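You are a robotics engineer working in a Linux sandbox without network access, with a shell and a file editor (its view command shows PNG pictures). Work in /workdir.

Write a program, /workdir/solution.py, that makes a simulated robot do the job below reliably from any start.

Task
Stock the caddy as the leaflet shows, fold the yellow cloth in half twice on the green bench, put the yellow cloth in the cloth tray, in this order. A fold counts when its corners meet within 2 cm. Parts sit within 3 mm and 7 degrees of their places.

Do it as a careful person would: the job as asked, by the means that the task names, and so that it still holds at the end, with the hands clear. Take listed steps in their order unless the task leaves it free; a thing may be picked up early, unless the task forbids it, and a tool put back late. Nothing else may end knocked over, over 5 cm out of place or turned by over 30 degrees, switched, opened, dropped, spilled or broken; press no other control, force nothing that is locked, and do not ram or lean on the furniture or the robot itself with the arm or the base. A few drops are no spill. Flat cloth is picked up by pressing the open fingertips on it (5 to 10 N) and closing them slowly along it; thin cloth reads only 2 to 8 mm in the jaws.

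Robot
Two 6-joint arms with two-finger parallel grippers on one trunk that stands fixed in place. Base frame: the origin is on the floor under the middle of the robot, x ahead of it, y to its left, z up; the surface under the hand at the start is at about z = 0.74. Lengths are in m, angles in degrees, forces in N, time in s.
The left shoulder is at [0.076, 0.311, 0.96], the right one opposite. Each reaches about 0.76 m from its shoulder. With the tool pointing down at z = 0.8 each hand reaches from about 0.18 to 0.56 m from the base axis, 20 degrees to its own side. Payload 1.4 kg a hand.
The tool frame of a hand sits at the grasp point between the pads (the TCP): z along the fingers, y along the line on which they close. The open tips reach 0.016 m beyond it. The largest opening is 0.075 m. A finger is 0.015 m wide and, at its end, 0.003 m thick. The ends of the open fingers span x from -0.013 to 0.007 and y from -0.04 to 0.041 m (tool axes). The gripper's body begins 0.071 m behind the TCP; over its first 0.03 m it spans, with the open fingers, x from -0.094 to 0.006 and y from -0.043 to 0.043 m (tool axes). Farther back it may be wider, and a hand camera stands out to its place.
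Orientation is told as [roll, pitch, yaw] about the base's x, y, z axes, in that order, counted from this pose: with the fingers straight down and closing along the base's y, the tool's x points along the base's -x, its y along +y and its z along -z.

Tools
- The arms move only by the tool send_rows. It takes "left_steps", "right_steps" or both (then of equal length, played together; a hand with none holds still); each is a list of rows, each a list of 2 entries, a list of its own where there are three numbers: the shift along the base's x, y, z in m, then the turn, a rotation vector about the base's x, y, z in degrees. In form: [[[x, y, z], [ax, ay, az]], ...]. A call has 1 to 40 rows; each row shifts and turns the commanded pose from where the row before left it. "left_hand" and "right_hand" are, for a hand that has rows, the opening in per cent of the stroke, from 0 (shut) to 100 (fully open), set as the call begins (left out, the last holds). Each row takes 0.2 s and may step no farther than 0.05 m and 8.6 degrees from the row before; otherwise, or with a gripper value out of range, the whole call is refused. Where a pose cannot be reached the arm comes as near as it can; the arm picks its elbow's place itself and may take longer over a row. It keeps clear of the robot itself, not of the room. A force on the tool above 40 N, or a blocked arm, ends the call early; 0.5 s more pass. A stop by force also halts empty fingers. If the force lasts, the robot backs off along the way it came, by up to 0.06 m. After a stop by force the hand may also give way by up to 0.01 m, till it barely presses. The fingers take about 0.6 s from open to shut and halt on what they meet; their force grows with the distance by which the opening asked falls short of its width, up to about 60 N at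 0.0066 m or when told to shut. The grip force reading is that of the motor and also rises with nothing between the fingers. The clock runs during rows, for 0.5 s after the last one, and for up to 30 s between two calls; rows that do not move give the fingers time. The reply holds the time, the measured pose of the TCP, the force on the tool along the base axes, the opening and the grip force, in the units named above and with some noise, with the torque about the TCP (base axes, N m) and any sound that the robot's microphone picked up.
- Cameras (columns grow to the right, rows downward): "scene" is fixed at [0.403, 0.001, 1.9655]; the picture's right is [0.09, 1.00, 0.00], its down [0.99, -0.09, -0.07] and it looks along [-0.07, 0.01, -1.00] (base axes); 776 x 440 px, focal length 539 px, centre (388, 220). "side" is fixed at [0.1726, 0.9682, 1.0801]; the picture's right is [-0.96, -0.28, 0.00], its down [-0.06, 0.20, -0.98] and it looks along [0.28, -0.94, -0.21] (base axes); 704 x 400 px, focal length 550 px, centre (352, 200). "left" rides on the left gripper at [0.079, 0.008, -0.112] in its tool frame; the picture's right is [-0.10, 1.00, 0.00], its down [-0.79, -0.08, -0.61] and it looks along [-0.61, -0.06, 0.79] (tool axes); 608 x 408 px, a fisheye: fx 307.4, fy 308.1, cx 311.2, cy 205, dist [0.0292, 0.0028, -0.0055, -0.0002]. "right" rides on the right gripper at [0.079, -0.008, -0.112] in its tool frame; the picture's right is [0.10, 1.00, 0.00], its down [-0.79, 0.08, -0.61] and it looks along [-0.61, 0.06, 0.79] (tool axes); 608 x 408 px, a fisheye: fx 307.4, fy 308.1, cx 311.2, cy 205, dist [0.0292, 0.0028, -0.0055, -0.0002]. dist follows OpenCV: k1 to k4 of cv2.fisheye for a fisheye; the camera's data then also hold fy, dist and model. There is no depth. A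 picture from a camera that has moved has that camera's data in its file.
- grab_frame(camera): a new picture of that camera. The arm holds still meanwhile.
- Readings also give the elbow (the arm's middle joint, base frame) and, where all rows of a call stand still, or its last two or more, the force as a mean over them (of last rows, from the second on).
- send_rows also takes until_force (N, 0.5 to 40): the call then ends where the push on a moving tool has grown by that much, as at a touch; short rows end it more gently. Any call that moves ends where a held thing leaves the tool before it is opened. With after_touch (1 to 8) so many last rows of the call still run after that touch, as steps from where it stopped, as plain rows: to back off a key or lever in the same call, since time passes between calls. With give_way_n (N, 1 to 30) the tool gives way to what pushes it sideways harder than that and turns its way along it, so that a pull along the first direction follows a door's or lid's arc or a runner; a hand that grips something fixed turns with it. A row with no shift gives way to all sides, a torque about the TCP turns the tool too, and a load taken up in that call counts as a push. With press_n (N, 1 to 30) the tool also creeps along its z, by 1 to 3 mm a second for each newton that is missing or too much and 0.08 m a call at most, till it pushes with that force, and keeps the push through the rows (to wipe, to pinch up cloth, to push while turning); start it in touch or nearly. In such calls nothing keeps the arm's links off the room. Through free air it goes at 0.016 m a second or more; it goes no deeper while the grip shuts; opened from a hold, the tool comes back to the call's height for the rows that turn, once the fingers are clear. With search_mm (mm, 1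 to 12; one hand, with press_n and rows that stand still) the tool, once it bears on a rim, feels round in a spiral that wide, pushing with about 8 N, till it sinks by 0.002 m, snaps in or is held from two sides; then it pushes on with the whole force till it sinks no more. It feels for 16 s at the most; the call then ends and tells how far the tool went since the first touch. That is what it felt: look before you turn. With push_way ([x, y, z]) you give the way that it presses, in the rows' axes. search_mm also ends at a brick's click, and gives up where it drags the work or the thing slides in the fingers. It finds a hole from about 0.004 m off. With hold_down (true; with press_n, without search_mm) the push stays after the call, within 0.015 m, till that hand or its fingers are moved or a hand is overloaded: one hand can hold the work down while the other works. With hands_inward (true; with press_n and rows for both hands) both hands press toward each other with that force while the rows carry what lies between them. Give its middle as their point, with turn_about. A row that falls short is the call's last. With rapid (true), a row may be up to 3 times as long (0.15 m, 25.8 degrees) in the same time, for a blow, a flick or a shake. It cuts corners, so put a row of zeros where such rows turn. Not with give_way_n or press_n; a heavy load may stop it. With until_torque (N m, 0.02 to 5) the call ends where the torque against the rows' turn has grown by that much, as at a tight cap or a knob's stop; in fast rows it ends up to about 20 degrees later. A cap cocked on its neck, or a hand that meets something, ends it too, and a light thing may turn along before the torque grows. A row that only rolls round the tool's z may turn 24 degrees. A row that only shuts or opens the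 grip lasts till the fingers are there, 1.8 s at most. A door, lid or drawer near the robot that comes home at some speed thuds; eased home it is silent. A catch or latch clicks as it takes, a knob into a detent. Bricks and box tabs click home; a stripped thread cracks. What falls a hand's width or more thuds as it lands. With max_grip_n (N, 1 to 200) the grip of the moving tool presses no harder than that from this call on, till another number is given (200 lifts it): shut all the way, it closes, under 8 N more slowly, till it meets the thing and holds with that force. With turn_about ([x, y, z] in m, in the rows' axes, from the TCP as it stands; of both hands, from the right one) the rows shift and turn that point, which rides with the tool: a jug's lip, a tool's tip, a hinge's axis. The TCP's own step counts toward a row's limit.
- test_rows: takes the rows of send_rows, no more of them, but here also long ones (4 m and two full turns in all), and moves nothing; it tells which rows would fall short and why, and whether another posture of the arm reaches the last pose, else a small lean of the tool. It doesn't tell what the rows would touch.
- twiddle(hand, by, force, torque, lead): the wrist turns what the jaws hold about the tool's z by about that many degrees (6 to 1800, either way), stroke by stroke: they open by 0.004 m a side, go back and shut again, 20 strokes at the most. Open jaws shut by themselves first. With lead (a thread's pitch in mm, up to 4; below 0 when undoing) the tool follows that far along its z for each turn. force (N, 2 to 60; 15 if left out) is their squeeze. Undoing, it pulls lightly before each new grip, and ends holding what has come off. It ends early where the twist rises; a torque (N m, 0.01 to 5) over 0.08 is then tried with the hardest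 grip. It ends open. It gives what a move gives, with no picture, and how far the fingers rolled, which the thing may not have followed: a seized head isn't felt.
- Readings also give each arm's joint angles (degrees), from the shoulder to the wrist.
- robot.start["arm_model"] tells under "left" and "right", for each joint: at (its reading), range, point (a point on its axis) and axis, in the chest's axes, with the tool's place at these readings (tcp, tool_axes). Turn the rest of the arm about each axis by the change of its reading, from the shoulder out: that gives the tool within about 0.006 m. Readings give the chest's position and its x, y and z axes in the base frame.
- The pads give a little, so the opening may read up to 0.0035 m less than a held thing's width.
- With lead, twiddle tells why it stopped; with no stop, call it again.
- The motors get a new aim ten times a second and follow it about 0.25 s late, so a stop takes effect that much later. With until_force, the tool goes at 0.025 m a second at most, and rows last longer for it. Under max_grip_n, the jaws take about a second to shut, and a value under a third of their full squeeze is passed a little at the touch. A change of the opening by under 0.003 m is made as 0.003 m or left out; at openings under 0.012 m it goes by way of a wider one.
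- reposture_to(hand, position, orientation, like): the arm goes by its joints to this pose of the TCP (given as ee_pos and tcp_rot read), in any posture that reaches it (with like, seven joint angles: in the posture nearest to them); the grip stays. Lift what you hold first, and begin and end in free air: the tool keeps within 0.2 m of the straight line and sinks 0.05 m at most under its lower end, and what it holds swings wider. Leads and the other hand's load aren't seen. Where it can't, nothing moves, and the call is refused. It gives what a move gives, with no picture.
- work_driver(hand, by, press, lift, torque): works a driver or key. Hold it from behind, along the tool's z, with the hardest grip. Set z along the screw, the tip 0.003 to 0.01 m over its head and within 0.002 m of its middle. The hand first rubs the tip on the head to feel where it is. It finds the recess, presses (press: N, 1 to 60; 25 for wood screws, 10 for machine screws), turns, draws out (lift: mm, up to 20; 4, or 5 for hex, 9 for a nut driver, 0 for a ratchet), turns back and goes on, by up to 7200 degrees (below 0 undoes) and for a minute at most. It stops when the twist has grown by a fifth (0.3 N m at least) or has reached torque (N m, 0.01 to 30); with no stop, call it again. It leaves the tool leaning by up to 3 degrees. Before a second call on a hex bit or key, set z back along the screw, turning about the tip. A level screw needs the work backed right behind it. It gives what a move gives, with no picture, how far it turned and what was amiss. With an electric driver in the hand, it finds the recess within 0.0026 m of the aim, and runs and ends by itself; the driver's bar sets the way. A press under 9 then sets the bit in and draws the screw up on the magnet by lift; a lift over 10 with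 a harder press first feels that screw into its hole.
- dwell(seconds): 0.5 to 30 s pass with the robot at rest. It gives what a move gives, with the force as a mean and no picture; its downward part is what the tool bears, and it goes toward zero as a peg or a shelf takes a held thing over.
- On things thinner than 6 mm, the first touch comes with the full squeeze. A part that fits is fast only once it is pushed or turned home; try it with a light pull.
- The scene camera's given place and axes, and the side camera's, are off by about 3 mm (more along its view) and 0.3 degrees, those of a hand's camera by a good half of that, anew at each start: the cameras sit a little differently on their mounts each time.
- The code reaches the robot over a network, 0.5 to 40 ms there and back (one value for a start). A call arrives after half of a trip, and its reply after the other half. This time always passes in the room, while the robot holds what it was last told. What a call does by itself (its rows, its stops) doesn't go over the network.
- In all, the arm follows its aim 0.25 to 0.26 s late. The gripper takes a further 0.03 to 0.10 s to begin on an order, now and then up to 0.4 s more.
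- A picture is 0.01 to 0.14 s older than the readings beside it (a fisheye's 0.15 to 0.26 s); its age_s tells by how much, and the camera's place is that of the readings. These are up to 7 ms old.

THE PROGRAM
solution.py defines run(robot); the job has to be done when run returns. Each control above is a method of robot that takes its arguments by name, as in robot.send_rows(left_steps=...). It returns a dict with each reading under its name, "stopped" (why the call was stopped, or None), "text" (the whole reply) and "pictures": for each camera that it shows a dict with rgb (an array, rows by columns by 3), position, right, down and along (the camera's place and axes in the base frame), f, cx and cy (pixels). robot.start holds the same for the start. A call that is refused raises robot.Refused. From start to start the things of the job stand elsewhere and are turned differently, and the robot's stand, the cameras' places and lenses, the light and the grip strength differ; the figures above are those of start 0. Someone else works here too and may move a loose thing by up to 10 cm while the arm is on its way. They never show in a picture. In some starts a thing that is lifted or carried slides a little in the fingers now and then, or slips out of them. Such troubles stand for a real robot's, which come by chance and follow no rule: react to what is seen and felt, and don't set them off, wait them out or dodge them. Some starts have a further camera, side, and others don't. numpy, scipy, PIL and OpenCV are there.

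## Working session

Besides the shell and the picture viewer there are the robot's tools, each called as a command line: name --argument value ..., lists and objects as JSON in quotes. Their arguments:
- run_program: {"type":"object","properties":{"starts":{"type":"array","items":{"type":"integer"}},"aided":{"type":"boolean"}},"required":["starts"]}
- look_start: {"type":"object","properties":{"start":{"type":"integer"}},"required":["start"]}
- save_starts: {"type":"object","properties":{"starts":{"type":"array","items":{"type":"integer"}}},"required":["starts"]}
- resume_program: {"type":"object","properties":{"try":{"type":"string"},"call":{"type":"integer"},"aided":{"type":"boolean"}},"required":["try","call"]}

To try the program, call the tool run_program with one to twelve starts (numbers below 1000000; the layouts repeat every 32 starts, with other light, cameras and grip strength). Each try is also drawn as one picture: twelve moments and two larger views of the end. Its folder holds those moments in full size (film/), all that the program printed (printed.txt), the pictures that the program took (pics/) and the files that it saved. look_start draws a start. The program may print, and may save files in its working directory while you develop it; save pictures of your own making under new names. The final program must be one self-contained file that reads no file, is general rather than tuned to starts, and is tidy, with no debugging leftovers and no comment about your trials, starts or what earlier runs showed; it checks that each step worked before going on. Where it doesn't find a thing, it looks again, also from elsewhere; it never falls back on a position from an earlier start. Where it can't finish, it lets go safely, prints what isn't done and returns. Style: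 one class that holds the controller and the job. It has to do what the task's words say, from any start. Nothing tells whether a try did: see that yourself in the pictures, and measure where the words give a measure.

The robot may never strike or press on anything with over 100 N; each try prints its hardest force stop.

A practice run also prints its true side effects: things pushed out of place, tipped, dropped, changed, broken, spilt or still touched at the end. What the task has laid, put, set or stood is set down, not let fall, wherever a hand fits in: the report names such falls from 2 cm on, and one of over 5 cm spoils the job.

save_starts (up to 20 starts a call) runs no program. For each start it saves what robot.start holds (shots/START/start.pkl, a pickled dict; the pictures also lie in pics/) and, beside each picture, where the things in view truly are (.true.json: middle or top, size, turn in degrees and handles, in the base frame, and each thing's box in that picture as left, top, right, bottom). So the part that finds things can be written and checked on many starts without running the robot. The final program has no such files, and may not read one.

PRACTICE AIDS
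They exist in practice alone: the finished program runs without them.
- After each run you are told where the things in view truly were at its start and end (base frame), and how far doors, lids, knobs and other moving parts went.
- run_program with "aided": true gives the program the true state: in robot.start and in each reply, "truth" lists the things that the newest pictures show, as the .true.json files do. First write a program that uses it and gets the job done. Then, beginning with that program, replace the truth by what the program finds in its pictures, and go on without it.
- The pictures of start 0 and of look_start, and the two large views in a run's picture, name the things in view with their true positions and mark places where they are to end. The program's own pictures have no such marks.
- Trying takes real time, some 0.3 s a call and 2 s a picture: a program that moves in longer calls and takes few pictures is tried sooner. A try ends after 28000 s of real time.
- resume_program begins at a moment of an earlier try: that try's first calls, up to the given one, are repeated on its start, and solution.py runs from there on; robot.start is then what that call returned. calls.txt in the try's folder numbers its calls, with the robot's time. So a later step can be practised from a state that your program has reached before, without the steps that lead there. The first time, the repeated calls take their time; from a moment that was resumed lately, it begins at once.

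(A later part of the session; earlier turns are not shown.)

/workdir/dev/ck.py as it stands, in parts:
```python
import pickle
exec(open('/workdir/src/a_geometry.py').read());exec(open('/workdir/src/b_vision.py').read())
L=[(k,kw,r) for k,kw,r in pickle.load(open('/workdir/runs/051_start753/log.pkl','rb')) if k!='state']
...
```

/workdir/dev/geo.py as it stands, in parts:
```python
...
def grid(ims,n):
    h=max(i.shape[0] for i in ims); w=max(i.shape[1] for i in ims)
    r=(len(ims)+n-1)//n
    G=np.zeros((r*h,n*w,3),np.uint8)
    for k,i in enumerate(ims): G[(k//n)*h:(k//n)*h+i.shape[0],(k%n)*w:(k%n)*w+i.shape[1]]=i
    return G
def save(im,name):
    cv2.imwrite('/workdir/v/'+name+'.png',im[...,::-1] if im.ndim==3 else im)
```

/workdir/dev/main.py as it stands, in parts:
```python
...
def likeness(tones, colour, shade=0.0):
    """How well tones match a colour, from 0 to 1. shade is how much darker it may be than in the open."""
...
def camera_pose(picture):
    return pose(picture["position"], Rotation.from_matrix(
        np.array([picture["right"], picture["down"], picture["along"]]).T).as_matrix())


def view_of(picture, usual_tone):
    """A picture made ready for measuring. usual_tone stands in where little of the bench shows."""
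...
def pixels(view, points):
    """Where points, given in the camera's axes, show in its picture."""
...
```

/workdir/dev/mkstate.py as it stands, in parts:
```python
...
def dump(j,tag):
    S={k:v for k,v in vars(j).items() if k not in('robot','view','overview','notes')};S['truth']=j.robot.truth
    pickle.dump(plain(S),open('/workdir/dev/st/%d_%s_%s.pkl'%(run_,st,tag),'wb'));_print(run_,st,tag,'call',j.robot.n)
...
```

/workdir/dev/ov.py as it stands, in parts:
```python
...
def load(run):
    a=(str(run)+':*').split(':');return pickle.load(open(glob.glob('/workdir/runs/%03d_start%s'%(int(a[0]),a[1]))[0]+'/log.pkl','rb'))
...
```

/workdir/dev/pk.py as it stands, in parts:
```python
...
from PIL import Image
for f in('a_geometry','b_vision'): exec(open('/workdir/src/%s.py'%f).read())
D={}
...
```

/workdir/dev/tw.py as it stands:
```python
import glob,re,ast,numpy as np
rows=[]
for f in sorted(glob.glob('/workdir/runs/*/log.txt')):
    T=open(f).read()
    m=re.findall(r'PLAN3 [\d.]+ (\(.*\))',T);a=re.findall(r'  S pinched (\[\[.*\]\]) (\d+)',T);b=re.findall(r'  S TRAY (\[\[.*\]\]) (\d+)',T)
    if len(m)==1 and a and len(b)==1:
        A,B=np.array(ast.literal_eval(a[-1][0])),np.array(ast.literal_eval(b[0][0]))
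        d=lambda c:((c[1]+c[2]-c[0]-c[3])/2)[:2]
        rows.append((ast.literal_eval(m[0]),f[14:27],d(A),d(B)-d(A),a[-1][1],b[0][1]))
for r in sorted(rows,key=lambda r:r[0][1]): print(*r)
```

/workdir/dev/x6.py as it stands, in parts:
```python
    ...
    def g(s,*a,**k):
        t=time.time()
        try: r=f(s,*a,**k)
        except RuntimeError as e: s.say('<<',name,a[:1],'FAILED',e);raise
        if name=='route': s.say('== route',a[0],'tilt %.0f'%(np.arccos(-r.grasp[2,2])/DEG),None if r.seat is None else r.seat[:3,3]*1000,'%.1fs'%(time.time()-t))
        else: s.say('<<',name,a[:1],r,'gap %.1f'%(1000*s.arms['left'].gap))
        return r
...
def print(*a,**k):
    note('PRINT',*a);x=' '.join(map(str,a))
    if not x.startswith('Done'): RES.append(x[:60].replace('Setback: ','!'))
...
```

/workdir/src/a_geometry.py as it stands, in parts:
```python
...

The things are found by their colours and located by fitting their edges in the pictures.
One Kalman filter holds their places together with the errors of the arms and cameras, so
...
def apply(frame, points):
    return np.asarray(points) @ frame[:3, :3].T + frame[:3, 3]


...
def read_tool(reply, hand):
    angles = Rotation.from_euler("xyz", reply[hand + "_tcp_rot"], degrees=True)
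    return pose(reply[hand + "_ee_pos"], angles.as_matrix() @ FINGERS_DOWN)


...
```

View /workdir/v/a.png

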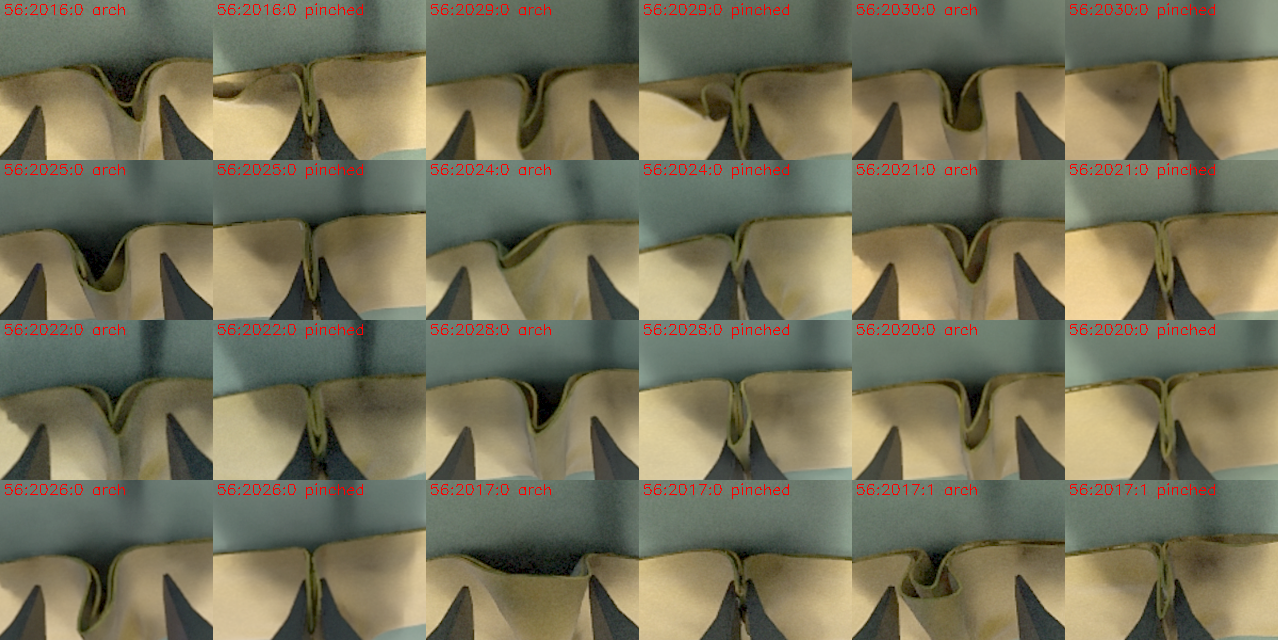

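```bash
cd /workdir/dev; sed -i "s/ast.literal_eval(m\[0\])/eval(m[0])/" tw.py; python tw.py | cut -c1-110; grep -n "CLOTH\|PINCH\|PLAN\|HERE\|SLIDE\|F1\|SPANS" ../runs/056_start2027/log.txt | head -24 | cut -c1-260; echo; grep -n "CLOTH\|PINCH\|PLAN\|HERE\|SLIDE\|F1\|SPANS" ../runs/051_start760/log.txt | head -20 | cut -c1-260
```

```text
(1, -19, 263, -2, 12, 15) 051_start758/ [0.5 1.5] [ 4.5 -0.5] 8 9
(5, -17, 268, -2, 12, 15) 037_start19/l [2.5 2. ] [3.5 0. ] 10 11
(3, -17, 264, -2, 12, 15) 038_start19/l [14. 11.] [5.5 0. ] 24 27
(8, -17, 255, -2, 36, 15) 042_start208/ [34.   8.5] [2.  0.5] 41 43
(7, -17, 261, -2, 12, 15) 050_start691/ [-11.  24.] [ 14. -28.] 72 71
(6, -16, 264, -2, 12, 15) 042_start211/ [-16.    6.5] [12. -3.] 31 15
(2, -14, 312, -2, 24, 30) 036_start51/l [0. 0.] [ 6.  -0.5] 14 14
(4, -10, 281, -2, 24, 15) 037_start51/l [-11.5  -3. ] [11.5 -1. ] 22 20
(0, -10, 282, -2, 12, 15) 042_start198/ [0. 3.] [ 3.5 -1. ] 9 9
(0, -10, 280, -2, 12, 15) 056_start2022 [1. 1.] [ 3.5 -1. ] 8 10
(3, -8, 2, 36, 35, -77) 032_start106/ [58.  38.5] [-81.  -9.] 195 156
(3, -8, 2, 36, 35, -85) 032_start138/ [4.5 6.5] [30.  4.] 21 158
(3, -8, 2, 36, 35, -85) 032_start42/l [-3.5 -1.5] [-8.  -9.5] 13 44
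(3, -8, 2, 36, 35, -93) 032_start74/l [11.  33.5] [-16.  -15.5] 157 120
(3, -8, 2, 36, 38, 40, 60, -69, 1.8) 034_start5/lo [-17.   2.] [10.5 15. ] 28 36
(4, -5, 235, -2, 36, 30) 036_start61/l [ 0.  -0.5] [ -5.5 -11. ] 17 42
(-2, -4, 228, -2, 12, 30) 036_start39/l [-14.    2.5] [8.5 2. ] 17 11
(-4, -4, 233, -2, 12, 45) 036_start7/lo [5.5 7. ] [18.5  9.5] 16 33
(3, -2, 308, -2, 24, 30) 042_start192/ [-16.  -12.5] [7. 0.] 41 36
(2, -1, 279, -2, 0, 30) 038_start31/l [5. 7.] [ 7.  -0.5] 16 20
(-1, -1, 301, -2, 24, 30) 056_start2016 [7. 8.] [ 2.  -3.5] 22 19
(0.074, 0, 0, 0.3, 94, 0, 30) 029_start10/l [ -7.5 -16. ] [-2.5  0. ] 116 117
(0.02, 0, -12, 0.2, 53, 0, 10) 029_start19/l [14.5  1.5] [ 0.5 -3.5] 32 34
(0.074, 0, 0, 0.3, 88, 0, 10) 029_start26/l [ -2.5 -17.5] [ -1. -11.] 34 42
(0.02, 0, 0, 0.1, 68, 0, 20) 029_start29/l [13. 13.] [-3.  -9.5] 40 44
(0.02, 0, 0, 0.1, 88, 0, 30) 029_start3/lo [-16. -22.] [11. -2.] 74 73
(0.02, 0, 0, 0.1, 89, 0, 30) 029_start35/l [-32.5   0. ] [-2.  -6.5] 61 66
(0.074, 0, -12, 0.2, 106, 0, 20) 029_start39/l [-11. -10.] [11.5 -9. ] 103 104
(0.074, 0, 0, 0.1, 117, 0, 20) 029_start7/lo [ -5. -11.] [1. 1.] 47 39
(45, 0, 0, 0.2, 111, 0, 0) 030_start26/l [-2.5  1.5] [5. 2.] 11 12
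(45, 0, 0, 0.2, 116, 0, 0) 030_start7/lo [-6.5  4. ] [13.5  1.5] 13 21
(3, 0, 2, 24, 35, -73) 032_start131/ [-3. 85.] [ -64.5 -102. ] 175 142
(3, 0, 2, 24, 35, -59) 032_start163/ [ 1.  16.5] [ -7.  -13.5] 86 62
(3, 0, 2, 24, 35, -77) 032_start67/l [1.  1.5] [-25. -12.] 8 55
(3, 0, 2, 24, 35, -74) 032_start99/l [ 1.5 12. ] [35.5 13.5] 24 66
(0, 0, -2, 36, 48, 35, 15, np.float64(7.8)) 033_start106/ [-15.   1.] [0. 0.] 20 20
(3, 0, 2, 12, 55, 35, -42, np.float64(0.8)) 033_start29/l [-7.5 21. ] [10.5  0. ] 129 126
(3, 0, 2, 12, 55, 35, -78, np.float64(0.8)) 033_start3/lo [6.5 8. ] [0. 0.] 20 20
(3, 0, 2, 12, 55, 35, -78, np.float64(0.8)) 033_start35/l [14.5 35.5] [  9.5 -31.5] 54 173
(3, 0, 2, 24, 55, 35, -70, np.float64(0.8)) 033_start42/l [-9.5  2. ] [0. 0.] 15 15
(3, 0, 2, 12, 62, 35, -48, np.float64(1.1)) 033_start61/l [-0.5  9. ] [-1.5 15. ] 18 42
(3, 0, 2, 24, 55, 35, -78, np.float64(1.9)) 033_start74/l [ 7.5 23.5] [0. 0.] 33 33
(3, 0, 2, 24, 45, 40, 60, -71, 0.9) 034_start10/l [-38.  60.] [ 38.  -19.5] 123 118
(2, 0, 2, 24, 45, 40, 60, -83, 0.5) 034_start19/l [ 3.5 14. ] [-4.5 -5. ] 26 25
(3, 0, 2, 24, 45, 40, 60, -37, 0.5) 034_start29/l [20.5 43.5] [  6.5 -40.5] 137 67
(3, 0, 2, 12, 45, 40, 60, -76, 0.6) 034_start3/lo [-9. -7.] [-11.   -1.5] 27 33
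(3, 0, 2, 12, 45, 40, 60, -67, 0.5) 034_start35/l [11.  9.] [-0.5  0. ] 29 29
(3, 0, 2, 12, 45, 40, 60, -67, 0.5) 034_start39/l [-33.   -2.5] [22.5 -1. ] 36 25
(3, 0, 2, 24, 38, 40, 60, -69, 1.6) 034_start42/l [-13.5   8.5] [-4.5 -7.5] 32 39
(2, 0, 2, 24, 45, 40, 60, -87, 0.5) 034_start51/l [ 1.  -3.5] [-0.5  0.5] 20 19
(3, 0, 2, 12, 30, 40, 50, -76, 0.4) 034_start67/l [25.5 24. ] [-31.5 -26.5] 46 35
(3, 0, 2, 12, 30, 40, 50, -75, 0.4) 034_start7/lo [-17.5  53. ] [0.5 0.5] 182 183
(3, 0, 2.9, 2, 24, 40, 60, -77, 0.4) 035_start10/l [-2.5  4. ] [-16.5  16. ] 11 44
(2, 0, 2.5, 2, 24, 40, 60, -96, 0.3) 035_start19/l [-27.5 -13.5] [-6.5 18.5] 71 159
(3, 0, 2.3, 2, 24, 40, 60, -48, 0.2) 035_start29/l [0. 3.] [-10.  -15.5] 13 63
(3, 0, 2.1, 2, 12, 40, 60, -74, 0.3) 035_start3/lo [4. 4.] [12.  6.] 12 34
(3, 0, 2.3, 2, 24, 40, 60, -78, 0.4) 035_start42/l [-6.5 -4.5] [-21.5 -11. ] 24 57
(2, 0, 2.1, 2, 24, 40, 60, -93, 0.3) 035_start51/l [ 4.5 21.5] [-13. -12.] 26 20
(1, 0, 296, -2, 12, 30) 038_start27/l [1. 3.] [ 8.5 -2. ] 15 18
(1, 0, 302, -2, 36, 15) 051_start757/ [2. 2.] [5. 2.] 10 15
(3, 1, 230, -2, 36, 30) 036_start42/l [6.  8.5] [123.5  23.5] 22 135
(1, 1, 286, -2, 0, 15) 042_start201/ [-3.5  2. ] [4.5 0.5] 9 10
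(2, 1, 290, -2, 12, 30) 051_start744/ [4.  5.5] [ 6.  -4.5] 32 29
(2, 1, 295, -2, 24, 30) 051_start763/ [1. 2.] [ 7. -3.] 25 24
(1, 1, 295, -2, 12, 30) 056_start2024 [-13.    1.5] [ 5.  -0.5] 17 14
(2, 2, 230, -2, 36, 30) 036_start10/l [6. 9.] [90. 36.] 19 113
(1, 2, 294, -2, 24, 30) 036_start29/l [2. 2.] [2. 0.] 9 10
(5, 2, 217, -2, 24, 30) 036_start35/l [-1. 14.] [11. 12.] 98 101
(3, 2, 212, -2, 24, 30) 036_start99/l [-6. -9.] [-2.  -3.5] 32 40
(1, 2, 293, -2, 12, 30) 037_start39/l [-0.5  4.5] [ 7.5 -3.5] 10 13
(2, 2, 281, -2, 0, 30) 038_start2/lo [-3.  2.] [4. 1.] 10 11
(3, 2, 285, -2, 0, 30) 038_start7/lo [-2.   0.5] [9. 0.] 10 13
(2, 2, 295, -2, 12, 30) 038_start8/lo [1. 3.] [4. 0.] 15 14
(3, 2, 285, -2, 0, 30) 039_start7/lo [-6.5  0.5] [ 4.5 -1.5] 11 7
(3, 2, 293, -2, 12, 30) 039_start8/lo [0. 3.] [ 4. -1.] 9 10
(1, 2, 280, -2, 0, 30) 050_start679/ [35. -2.] [ 8.  22.5] 68 80
(1, 2, 279, -2, 0, 30) 050_start706/ [3.  4.5] [ 2.5 -1.5] 16 17
(3, 2, 280, -2, 0, 30) 050_start711/ [0. 4.] [ 3.5 -1.5] 8 10
(1, 2, 282, -2, 12, 15) 051_start749/ [-23.  -2.] [8.5 0. ] 34 26
(4, 2, 285, -2, 24, 30) 051_start756/ [-14.  20.] [ 23. -19.] 57 29
(3, 2, 278, -2, 0, 30) 051_start761/ [1. 5.] [ 4.5 -3.5] 27 25
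(1, 2, 301, -2, 36, 30) 056_start2021 [0. 2.] [1.  0.5] 10 9
(2, 2, 280, -2, 0, 15) 056_start2025 [7. 9.] [4. 0.] 14 18
(90, 3, -12, 0.2, 81, 0, 20) 030_start19/l [22.5  3. ] [6. 3.] 29 36
(90, 3, 0, 0.1, 120, 0, 10) 030_start29/l [-2.   0.5] [18.  0.] 16 26
(90, 3, 0, 0.1, 98, 0, 30) 030_start42/l [3.5 6.5] [8.5 1. ] 17 22
(3, 3, 222, -2, 24, 45) 036_start67/l [25.   8.5] [106.5  37.5] 33 142
(4, 3, 300, -2, 36, 30) 051_start741/ [ 0. -1.] [1.  1.5] 10 9
(3, 3, 286, -2, 12, 30) 051_start760/ [-35.  21.] [ 28.  -34.5] 99 37
(4, 3, 287, -2, 12, 30) 051_start762/ [-4.5  0.5] [ 5.  -1.5] 9 8
(2, 11, 260, -2, 24, 30) 050_start674/ [-1.   2.5] [10.  -1.5] 14 16
(4, 11, 265, -2, 24, 30) 056_start2020 [4.  3.5] [7.5 0. ] 17 20
(5, 12, 271, -2, 12, 30) 037_start61/l [5.5 6. ] [3. 1.] 19 21
(1, 12, 279, -2, 12, 30) 038_start17/l [26. 10.] [-3.  13.5] 60 57
(3, 12, 293, -2, 36, 30) 038_start5/lo [-21.5  14.5] [15.  -2.5] 39 33
(3, 12, 276, -2, 24, 30) 042_start196/ [10.  9.] [8. 0.] 27 33
(3, 12, 269, -2, 12, 30) 042_start203/ [9.  5.5] [6. 2.] 14 19
(3, 12, 262, -2, 24, 30) 042_start204/ [0. 3.] [11.5  1. ] 8 16
(5, 12, 274, -2, 36, 30) 042_start207/ [-31.   6.] [ 13.5 -24. ] 71 57
(3, 12, 264, -2, 24, 30) 042_start210/ [13. 13.] [15.  1.] 28 39
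(5, 12, 267, -2, 24, 30) 050_start701/ [-5.5 -1.5] [4.  1.5] 17 13
(3, 13, 273, -2, 24, 30) 038_start29/l [1.5 4.5] [12.5  3. ] 20 24
(5, 13, 267, -2, 24, 30) 050_start733/ [-3.5 -0.5] [8.  1.5] 13 11
(2, 13, 258, -2, 24, 30) 056_start2027 [-14.   33.5] [ 27.  -28.5] 128 116
(3, 20, 253, -2, 24, 30) 037_start131/ [8.  4.5] [2.  0.5] 119 115
(1, 20, 259, -2, 24, 30) 037_start35/l [5.  2.5] [4.  0.5] 16 19
(1, 20, 259, -2, 24, 30) 038_start3/lo [15.5 11. ] [-4. -7.] 57 59
(4, 21, 255, -2, 24, 30) 037_start3/lo [4.5 2. ] [9.5 0. ] 13 20
(2, 21, 253, -2, 24, 30) 037_start99/l [6. 1.] [ 6. -3.] 12 18
(1, 22, 264, -2, 24, 30) 037_start10/l [-1.  2.] [ 7.5 -2. ] 8 11
(3, 22, 252, -2, 24, 30) 037_start163/ [0.5 3.5] [14.5  0.5] 8 19
(1, 22, 262, -2, 24, 30) 037_start42/l [-7. 32.] [ 13.5 -30. ] 87 89
(2, 22, 255, -2, 24, 30) 037_start67/l [ 2. 41.] [ 10.  -36.5] 114 114
(3, 22, 265, -2, 24, 30) 039_start10/l [5.  4.5] [7.  2.5] 15 20
(4, 22, 255, -2, 24, 30) 042_start193/ [-8.  19.5] [ 9.5 -0.5] 31 35
(2, 22, 256, -2, 24, 30) 050_start673/ [0.5 0.5] [5.  0.5] 7 10
(1, 22, 258, -2, 24, 30) 050_start682/ [3. 4.] [1. 1.] 15 15
(3, 22, 251, -2, 24, 30) 056_start2028 [-7. -1.] [11.5  0.5] 15 11
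(3, 22, 259, -2, 12, 15) 056_start2029 [5.  6.5] [ 7. -1.] 24 25
(2, 22, 258, -2, 24, 30) 056_start2030 [ 9. 12.] [11.  1.] 18 28
(3, 23, 263, -2, 24, 30) 038_start10/l [-1.5  2. ] [ 6.5 -1. ] 9 12
(4, 23, 261, -2, 0, 15) 038_start13/l [-8.  -3.5] [11.5  4. ] 25 17
(4, 23, 269, -2, 12, 30) 042_start206/ [-3.  1.] [5.5 0.5] 8 9
(5, 23, 251, -2, 24, 30) 050_start675/ [-8.5 14. ] [ 10.5 -24.5] 84 88
(4, 23, 253, -2, 24, 30) 050_start707/ [1. 3.] [ 7.  -1.5] 13 14
(3, 23, 255, -2, 24, 30) 050_start714/ [-26.5 -16.5] [12.5  3.5] 40 27
(2, 23, 260, -2, 24, 30) 056_start2017 [ 7.5 41.5] [13.5 -8. ] 66 57
(1, 23, 261, -2, 24, 30) 056_start2026 [-2.5  1. ] [15.5  5. ] 6 18
(3, 24, 264, -2, 24, 30) 051_start759/ [-2.5  3. ] [ 6.5 -0.5] 13 14
163:[171 235] CLOTH survey [[244, 96, 741], [198, -196, 741], [492, -227, 741], [535, 37, 741]] top 0.765
164:[171 235] HERE 14.9 [366.  -74.4] -9 [300.9 282.7]
165:[171 235] SLIDE 9.2 [400. -20.] -10
168:[179 265] CLOTH survey [[279, 139, 741], [212, -150, 741], [474, -224, 741], [564, 59, 741]] top 0.755
169:[179 265] HERE 10.1 [383.1 -44.5] -16 [301.3 297.8]
170:[179 265] PLAN 10.1 [388.6 -25.3] [15, 15]
183:[192 285] CLOTH touch [[279, 139, 741], [212, -149, 741], [474, -224, 741], [564, 59, 741]] l [420, 87, 742] roll 0.1 d [-149, -137, 135, 147] r [344, -174, 741] roll 0.5 d [146, 134, -139, -150] top 0.755
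184:[193 290] CLOTH tent [[292, 141, 741], [210, -145, 741], [460, -221, 741], [548, 66, 741]] top 0.755
185:[194 291] CLOTH eased [[292, 141, 741], [211, -145, 741], [462, -219, 741], [548, 66, 741]] top 0.758
186:[195 294] CLOTH soft [[292, 142, 741], [211, -145, 741], [457, -221, 741], [548, 64, 741]] top 0.759
187:[196 294] PINCH left soft 2.7 firm 2.7 [ 1.1 -0.3 -0.6] right soft 2.7 firm 2.1 [0.7 0.4 0.1]
188:[198 294] CLOTH pinched [[292, 142, 741], [211, -145, 741], [457, -221, 741], [548, 64, 741]] l [418, 91, 746] roll -0.5 d [-135, -139, 118, 132] r [344, -177, 746] roll 0.2 d [134, 137, -121, -133] top 0.759
189:[201 301] CLOTH lifted [[625, 75, 768], [540, -207, 745], [550, -227, 783], [625, 61, 771]] top 0.914
190:[203 308] CLOTH laid [[561, 93, 741], [499, -199, 742], [461, -205, 743], [557, 78, 743]] top 0.759
193:[209 323] SPANS [302.1 156. ]
196:[211 324] CLOTH survey [[562, 93, 741], [500, -199, 742], [462, -205, 743], [558, 78, 743]] top 0.755
197:F1 [0, -16, -2] [-35, -16, -1]
198:[211 324] HERE inf [454.4 -38.9] -102 [302.5 156. ]
199:[211 324] SLIDE 6.1 [400. -20.] 0
202:[219 355] CLOTH survey [[261, 69, 741], [557, 33, 742], [566, -4, 743], [276, 66, 743]] top 0.755
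203:F1 [0, -15, -2] [-35, -15, -1]
204:[219 355] HERE 6.2 [399.3 -27.6] -7 [301.7 157. ]
205:[219 355] PLAN 6.2 [379.4 -25.1] [35, 35]
218:[232 375] CLOTH touch [[265, 69, 741], [559, 33, 742], [568, -4, 743], [281, 66, 743]] l [407, 36, 742] roll -0.1 d [-145, 151, 164, -129] r [390, -78, 741] roll 0.4 d [142, -154, -167, 126] top 0.755

153:[168 240] CLOTH survey [[420, 138, 741], [405, -157, 741], [701, -157, 741], [715, 110, 741]] top 0.765
154:[168 240] HERE 14.5 [551.  -16.8] -3 [299.5 282.4]
155:[168 240] SLIDE 4.6 [460.  20.] 0
158:[175 265] CLOTH survey [[329, 166, 741], [317, -130, 741], [610, -141, 741], [624, 155, 741]] top 0.744
159:[175 265] HERE 4.5 [462.5  11.9] -3 [297.1 297. ]
160:[175 265] PLAN 4.5 [382.6  15.5] [15, 15]
173:[188 284] CLOTH touch [[329, 164, 741], [316, -130, 741], [609, -143, 741], [624, 154, 741]] l [469, 149, 740] roll -0.2 d [-141, -138, 155, 155] r [454, -127, 738] roll 0.3 d [140, 138, -156, -156] top 0.743
174:[189 289] CLOTH tent [[346, 166, 741], [331, -133, 741], [594, -143, 741], [609, 155, 741]] top 0.756
175:[190 291] CLOTH eased [[339, 161, 741], [332, -136, 741], [593, -143, 741], [606, 156, 741]] top 0.757
176:[191 293] CLOTH soft [[334, 161, 741], [331, -136, 741], [595, -135, 741], [592, 163, 741]] top 0.761
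177:[192 294] PINCH left soft 0 firm 2.0 [ 2.5 -0.5 -0.4] right soft 0 firm 2.0 [ 1.5  0.8 -2. ]
178:[194 294] CLOTH pinched [[334, 161, 741], [331, -136, 741], [595, -135, 741], [592, 163, 741]] l [469, 152, 749] roll -0.0 d [-135, -122, 141, 123] r [455, -127, 746] roll 0.5 d [137, 124, -140, -121] top 0.76
179:[197 300] CLOTH lifted [[593, 144, 741], [567, -151, 757], [588, -137, 762], [615, 158, 776]] top 0.903
180:[199 307] CLOTH laid [[541, 148, 741], [514, -150, 741], [517, -133, 743], [513, 165, 741]] top 0.755
183:[204 317] SPANS [301. 152.]
186:[206 319] CLOTH survey [[542, 147, 741], [514, -150, 741], [517, -133, 743], [514, 164, 741]] top 0.755
187:F1 [-29, 16, 0] [2, 17, -2]
188:[206 319] HERE inf [444.1   5.4] -95 [300.5 151.9]
189:[206 319] SLIDE 5.7 [440.   0.] 0
192:[213 344] CLOTH survey [[317, 89, 741], [614, 57, 741], [597, 60, 743], [299, 62, 741]] top 0.755
```

```bash
cd /workdir/dev; cat > lp0.py <<'E'
import re,sys,glob,ast,pickle
exec(open('/workdir/src/a_geometry.py').read())
OUT=[]
for d in [d for r in (53,54,55,56) for d in sorted(glob.glob('/workdir/runs/%03d_*'%r))]:
  A=open(d+'/log.txt').read().split('\n');LL=[(k,kw,r) for k,kw,r in pickle.load(open(d+'/log.pkl','rb')) if k!='state']
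  f=next((i for i,l in enumerate(A) if l.startswith('F1')),10**6);k=[i for i,l in enumerate(A) if 'PLAN ' in l and i>f];e=next((i for i,l in enumerate(A) if 'CLOTH FOLD2' in l),len(A))
  for t,(a,b) in enumerate(zip(k,k[1:]+[e+1])):
    L=A[a:b];g=lambda p:[l for l in L if p in l]
    C=lambda t,i=0:np.array(ast.literal_eval(re.search(r'\[\[.*?\]\]',g('CLOTH '+t)[i]).group(0)),float)
    if not g('CLOTH touch') or not g('CLOTH pinched'): continue
    n=int(re.search(r'\[(\d+) ',g('CLOTH pinched')[0]).group(1));pic=[LL[i][2]['pictures']['left'] for i in(n-1,n) if LL[i][0]=='grab_frame' and LL[i][1]['camera']=='left']
    c0=C('touch');u=(c0[1]-c0[0]);u[2]=0;u/=norm(u);m=(C('pinched')-c0)@u
    fin=max(norm(a-b) for a in C('FOLD2') for b in C('FOLD2')) if g('CLOTH FOLD2') and g('CLOTH lifted') else -1
    gp=re.findall(r'(?:soft|firm) ([\d.]+)',g('PINCH left')[0])
    OUT.append(dict(name=d.split('_start')[0][-2:]+':'+d.split('start')[1]+':%d'%t,pic=pic[0],lag=(round(m[0]-m[3]),round(m[2]-m[1])),fin=round(fin),gaps=gp))
pickle.dump(OUT,open('/tmp/lp.pkl','wb'));print(len(OUT))
E
OMP_NUM_THREADS=1 timeout 400 python lp0.py; cat > lp1.py <<'E'
import pickle,geo
for f in('a_geometry','b_vision'): exec(open('/workdir/src/%s.py'%f).read())
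O=pickle.load(open('/tmp/lp.pkl','rb'))
def loops(view):
    x,y=np.round(pixels(view,apply(inv(MOUNT),np.array([0.006,0,0.016])))).astype(int)
    yellow=cv2.erode((likeness(view.tones,'yellow',1.5)>0.5).astype(np.uint8),np.ones((11,11),np.uint8))
    light=cv2.GaussianBlur(view.image[...,:2].mean(2),(0,0),1.2)
    slope=np.hypot(*np.gradient(light))*yellow
    slope[:,x-12:x+13]=0
    w=slope[y-45:y+25,x-80:x+81]
    return np.sort(w.ravel())[-60:].mean(),w,(x,y)
s=geo.load(29);MOUNT=inv(read_tool(s,'left'))@camera_pose(s['pictures']['left'])
R=[]
for o in O:
    v=view_of(o['pic'],np.array([-0.2,-0.18,4.6],np.float32));sc,w,(x,y)=loops(v)
    im=o['pic']['rgb'][y-45:y+25,x-80:x+81].copy();im=(255*(im/255.)**.55).astype(np.uint8);im[w>0.03]=(255,0,0)
    cv2.putText(im,'%s %s'%(o['lag'],o['fin']),(2,10),0,.36,(0,0,255),1);R.append((sc,o,im))
R.sort(key=lambda r:-r[0])
for sc,o,im in R: print('%.3f'%sc,o['name'],o['lag'],o['fin'],*o['gaps'][:2])
geo.save(geo.grid([r[2] for r in R],8),'a')
E
OMP_NUM_THREADS=1 timeout 400 python lp1.py | paste - - | cut -c1-120
```

```text
87
0.270 54:1027:1 (-3, -2) -1 4.3 3.5	0.217 54:994:0 (-2, 0) -1 5.5 4.1
0.206 55:1090:0 (-14, 0) -1 4.8 3.8	0.191 53:925:0 (-2, -1) 111 0 2.5
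0.190 55:1085:1 (-17, -2) 27 4.6 3.8	0.183 53:866:0 (1, 0) 13 0 3.4
0.176 56:2027:1 (1, -1) -1 12.3 8.4	0.174 54:962:1 (0, 1) -1 5.7 4.1
0.174 54:962:0 (0, 1) -1 6.7 4.6	0.174 54:1027:0 (-2, 2) -1 5.1 3.9
0.172 54:967:1 (-1, -1) -1 8.8 8.6	0.167 54:989:1 (-2, -2) -1 4.2 3.0
0.167 54:994:1 (-2, 0) -1 4.1 2.9	0.167 55:1058:1 (0, 0) 10 6.1 4.5
0.167 54:963:2 (-4, -8) 21 4.2 3.2	0.166 55:1127:0 (-1, 0) -1 4.7 3.7
0.163 55:1059:0 (0, 1) -1 5.2 4.1	0.162 54:1021:3 (-7, -1) 14 4.4 4.4
0.160 54:1026:1 (-2, -2) -1 3.0 2.0	0.160 53:899:0 (0, 0) 16 0 3.1
0.151 54:1021:0 (-2, -8) -1 5.0 4.2	0.151 55:1149:1 (-8, 0) 15 5.5 4.6
0.150 56:2029:0 (-19, -2) 22 4.7 3.9	0.150 54:1053:1 (-10, 0) -1 4.4 4.4
0.144 54:1031:0 (-6, 0) -1 13.5 4.0	0.142 54:962:2 (-1, 0) 10 6.0 4.4
0.142 55:1058:0 (-5, -1) -1 5.6 4.3	0.141 54:1027:2 (-4, 0) 31 5.9 4.3
0.141 55:1117:0 (-2, 0) -1 5.1 3.9	0.139 54:989:0 (-3, -2) -1 4.5 3.9
0.138 56:2016:0 (-11, 2) 22 4.5 3.8	0.137 54:967:2 (0, -1) 11 5.6 4.4
0.133 55:1123:0 (-2, -1) -1 4.5 3.6	0.130 56:2020:0 (0, -2) 17 4.6 3.7
0.130 54:1031:1 (-9, 0) -1 12.5 7.3	0.130 55:1122:1 (-4, 1) 18 4.3 3.6
0.127 55:1149:0 (-1, 1) -1 4.9 3.9	0.127 55:1091:0 (-2, 0) -1 4.3 3.7
0.127 55:1090:1 (-1, 1) 14 4.8 3.6	0.126 54:994:2 (-3, -1) 16 4.6 3.8
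0.125 54:995:2 (-7, 8) 17 4.6 3.6	0.125 55:1127:1 (-3, 3) 13 4.7 4.0
0.124 55:1117:1 (-8, -1) 18 5.3 4.0	0.124 55:1123:1 (-1, 1) 15 5.5 4.1
0.124 55:1059:1 (1, 2) 16 5.0 4.1	0.122 56:2027:2 (0, 0) -1 3.0 2.4
0.122 55:1091:1 (0, 0) -1 5.3 4.0	0.119 54:999:0 (-7, -4) -1 4.6 3.6
0.117 55:1095:1 (2, -1) 15 5.9 4.4	0.116 54:999:2 (-3, 1) 17 4.6 4.0
0.115 54:963:1 (1, -2) -1 14.0 8.4	0.115 54:999:1 (-6, -1) -1 3.3 3.3
0.113 54:995:1 (-16, -5) -1 13.2 4.0	0.113 56:2027:4 (1, 0) 129 12.9 8.4
0.112 56:2017:1 (-5, -9) 69 4.8 4.8	0.108 54:1031:2 (0, 2) 12 5.0 4.0
0.108 56:2024:0 (-1, -2) 19 4.9 3.8	0.107 54:1021:2 (-13, -2) -1 4.6 4.0
0.107 55:1085:0 (0, 0) -1 5.0 4.0	0.107 54:1021:1 (-6, -8) -1 5.3 4.2
0.105 56:2027:3 (2, 1) -1 4.5 3.0	0.102 54:1026:0 (0, 0) -1 5.0 4.0
0.100 53:871:0 (-1, -2) 43 0 3.0	0.100 54:1026:2 (-2, 2) 13 4.2 4.2
0.099 53:898:0 (2, 1) 13 0 3.6	0.094 56:2027:0 (3, -2) -1 0.0 0.0
0.092 55:1091:2 (-11, -8) 20 3.4 3.4	0.090 54:963:0 (-3, 1) -1 4.2 3.2
0.090 54:1053:0 (0, -8) -1 12.5 4.2	0.088 53:893:0 (-1, 3) 11 0 3.7
0.087 53:930:0 (-4, 0) 33 0 3.2	0.084 55:1122:0 (0, -3) -1 6.6 3.3
0.084 53:935:0 (-1, 3) 52 0 2.0	0.082 56:2025:0 (0, 1) 14 5.3 4.2
0.081 56:2030:0 (0, 1) 18 4.8 3.8	0.079 53:957:0 (-1, -8) 37 0 2.8
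0.078 53:903:0 (-2, -1) 39 0 2.8	0.075 56:2028:0 (2, 0) 14 4.4 3.7
0.073 56:2022:0 (1, 0) 8 4.9 4.0	0.071 54:995:0 (-2, 0) -1 4.6 3.6
0.068 56:2021:0 (1, 1) 10 4.7 4.0	0.067 55:1095:0 (-2, 1) -1 9.1 4.7
0.061 54:967:0 (0, 3) -1 5.0 4.1	0.056 56:2017:0 (0, -4) -1 12.6 3.6
0.053 53:867:0 (1, 1) 12 0 2.9	0.043 53:931:0 (0, 0) 17 0 2.7
0.043 56:2026:0 (1, 2) 7 7.2 4.4	
```

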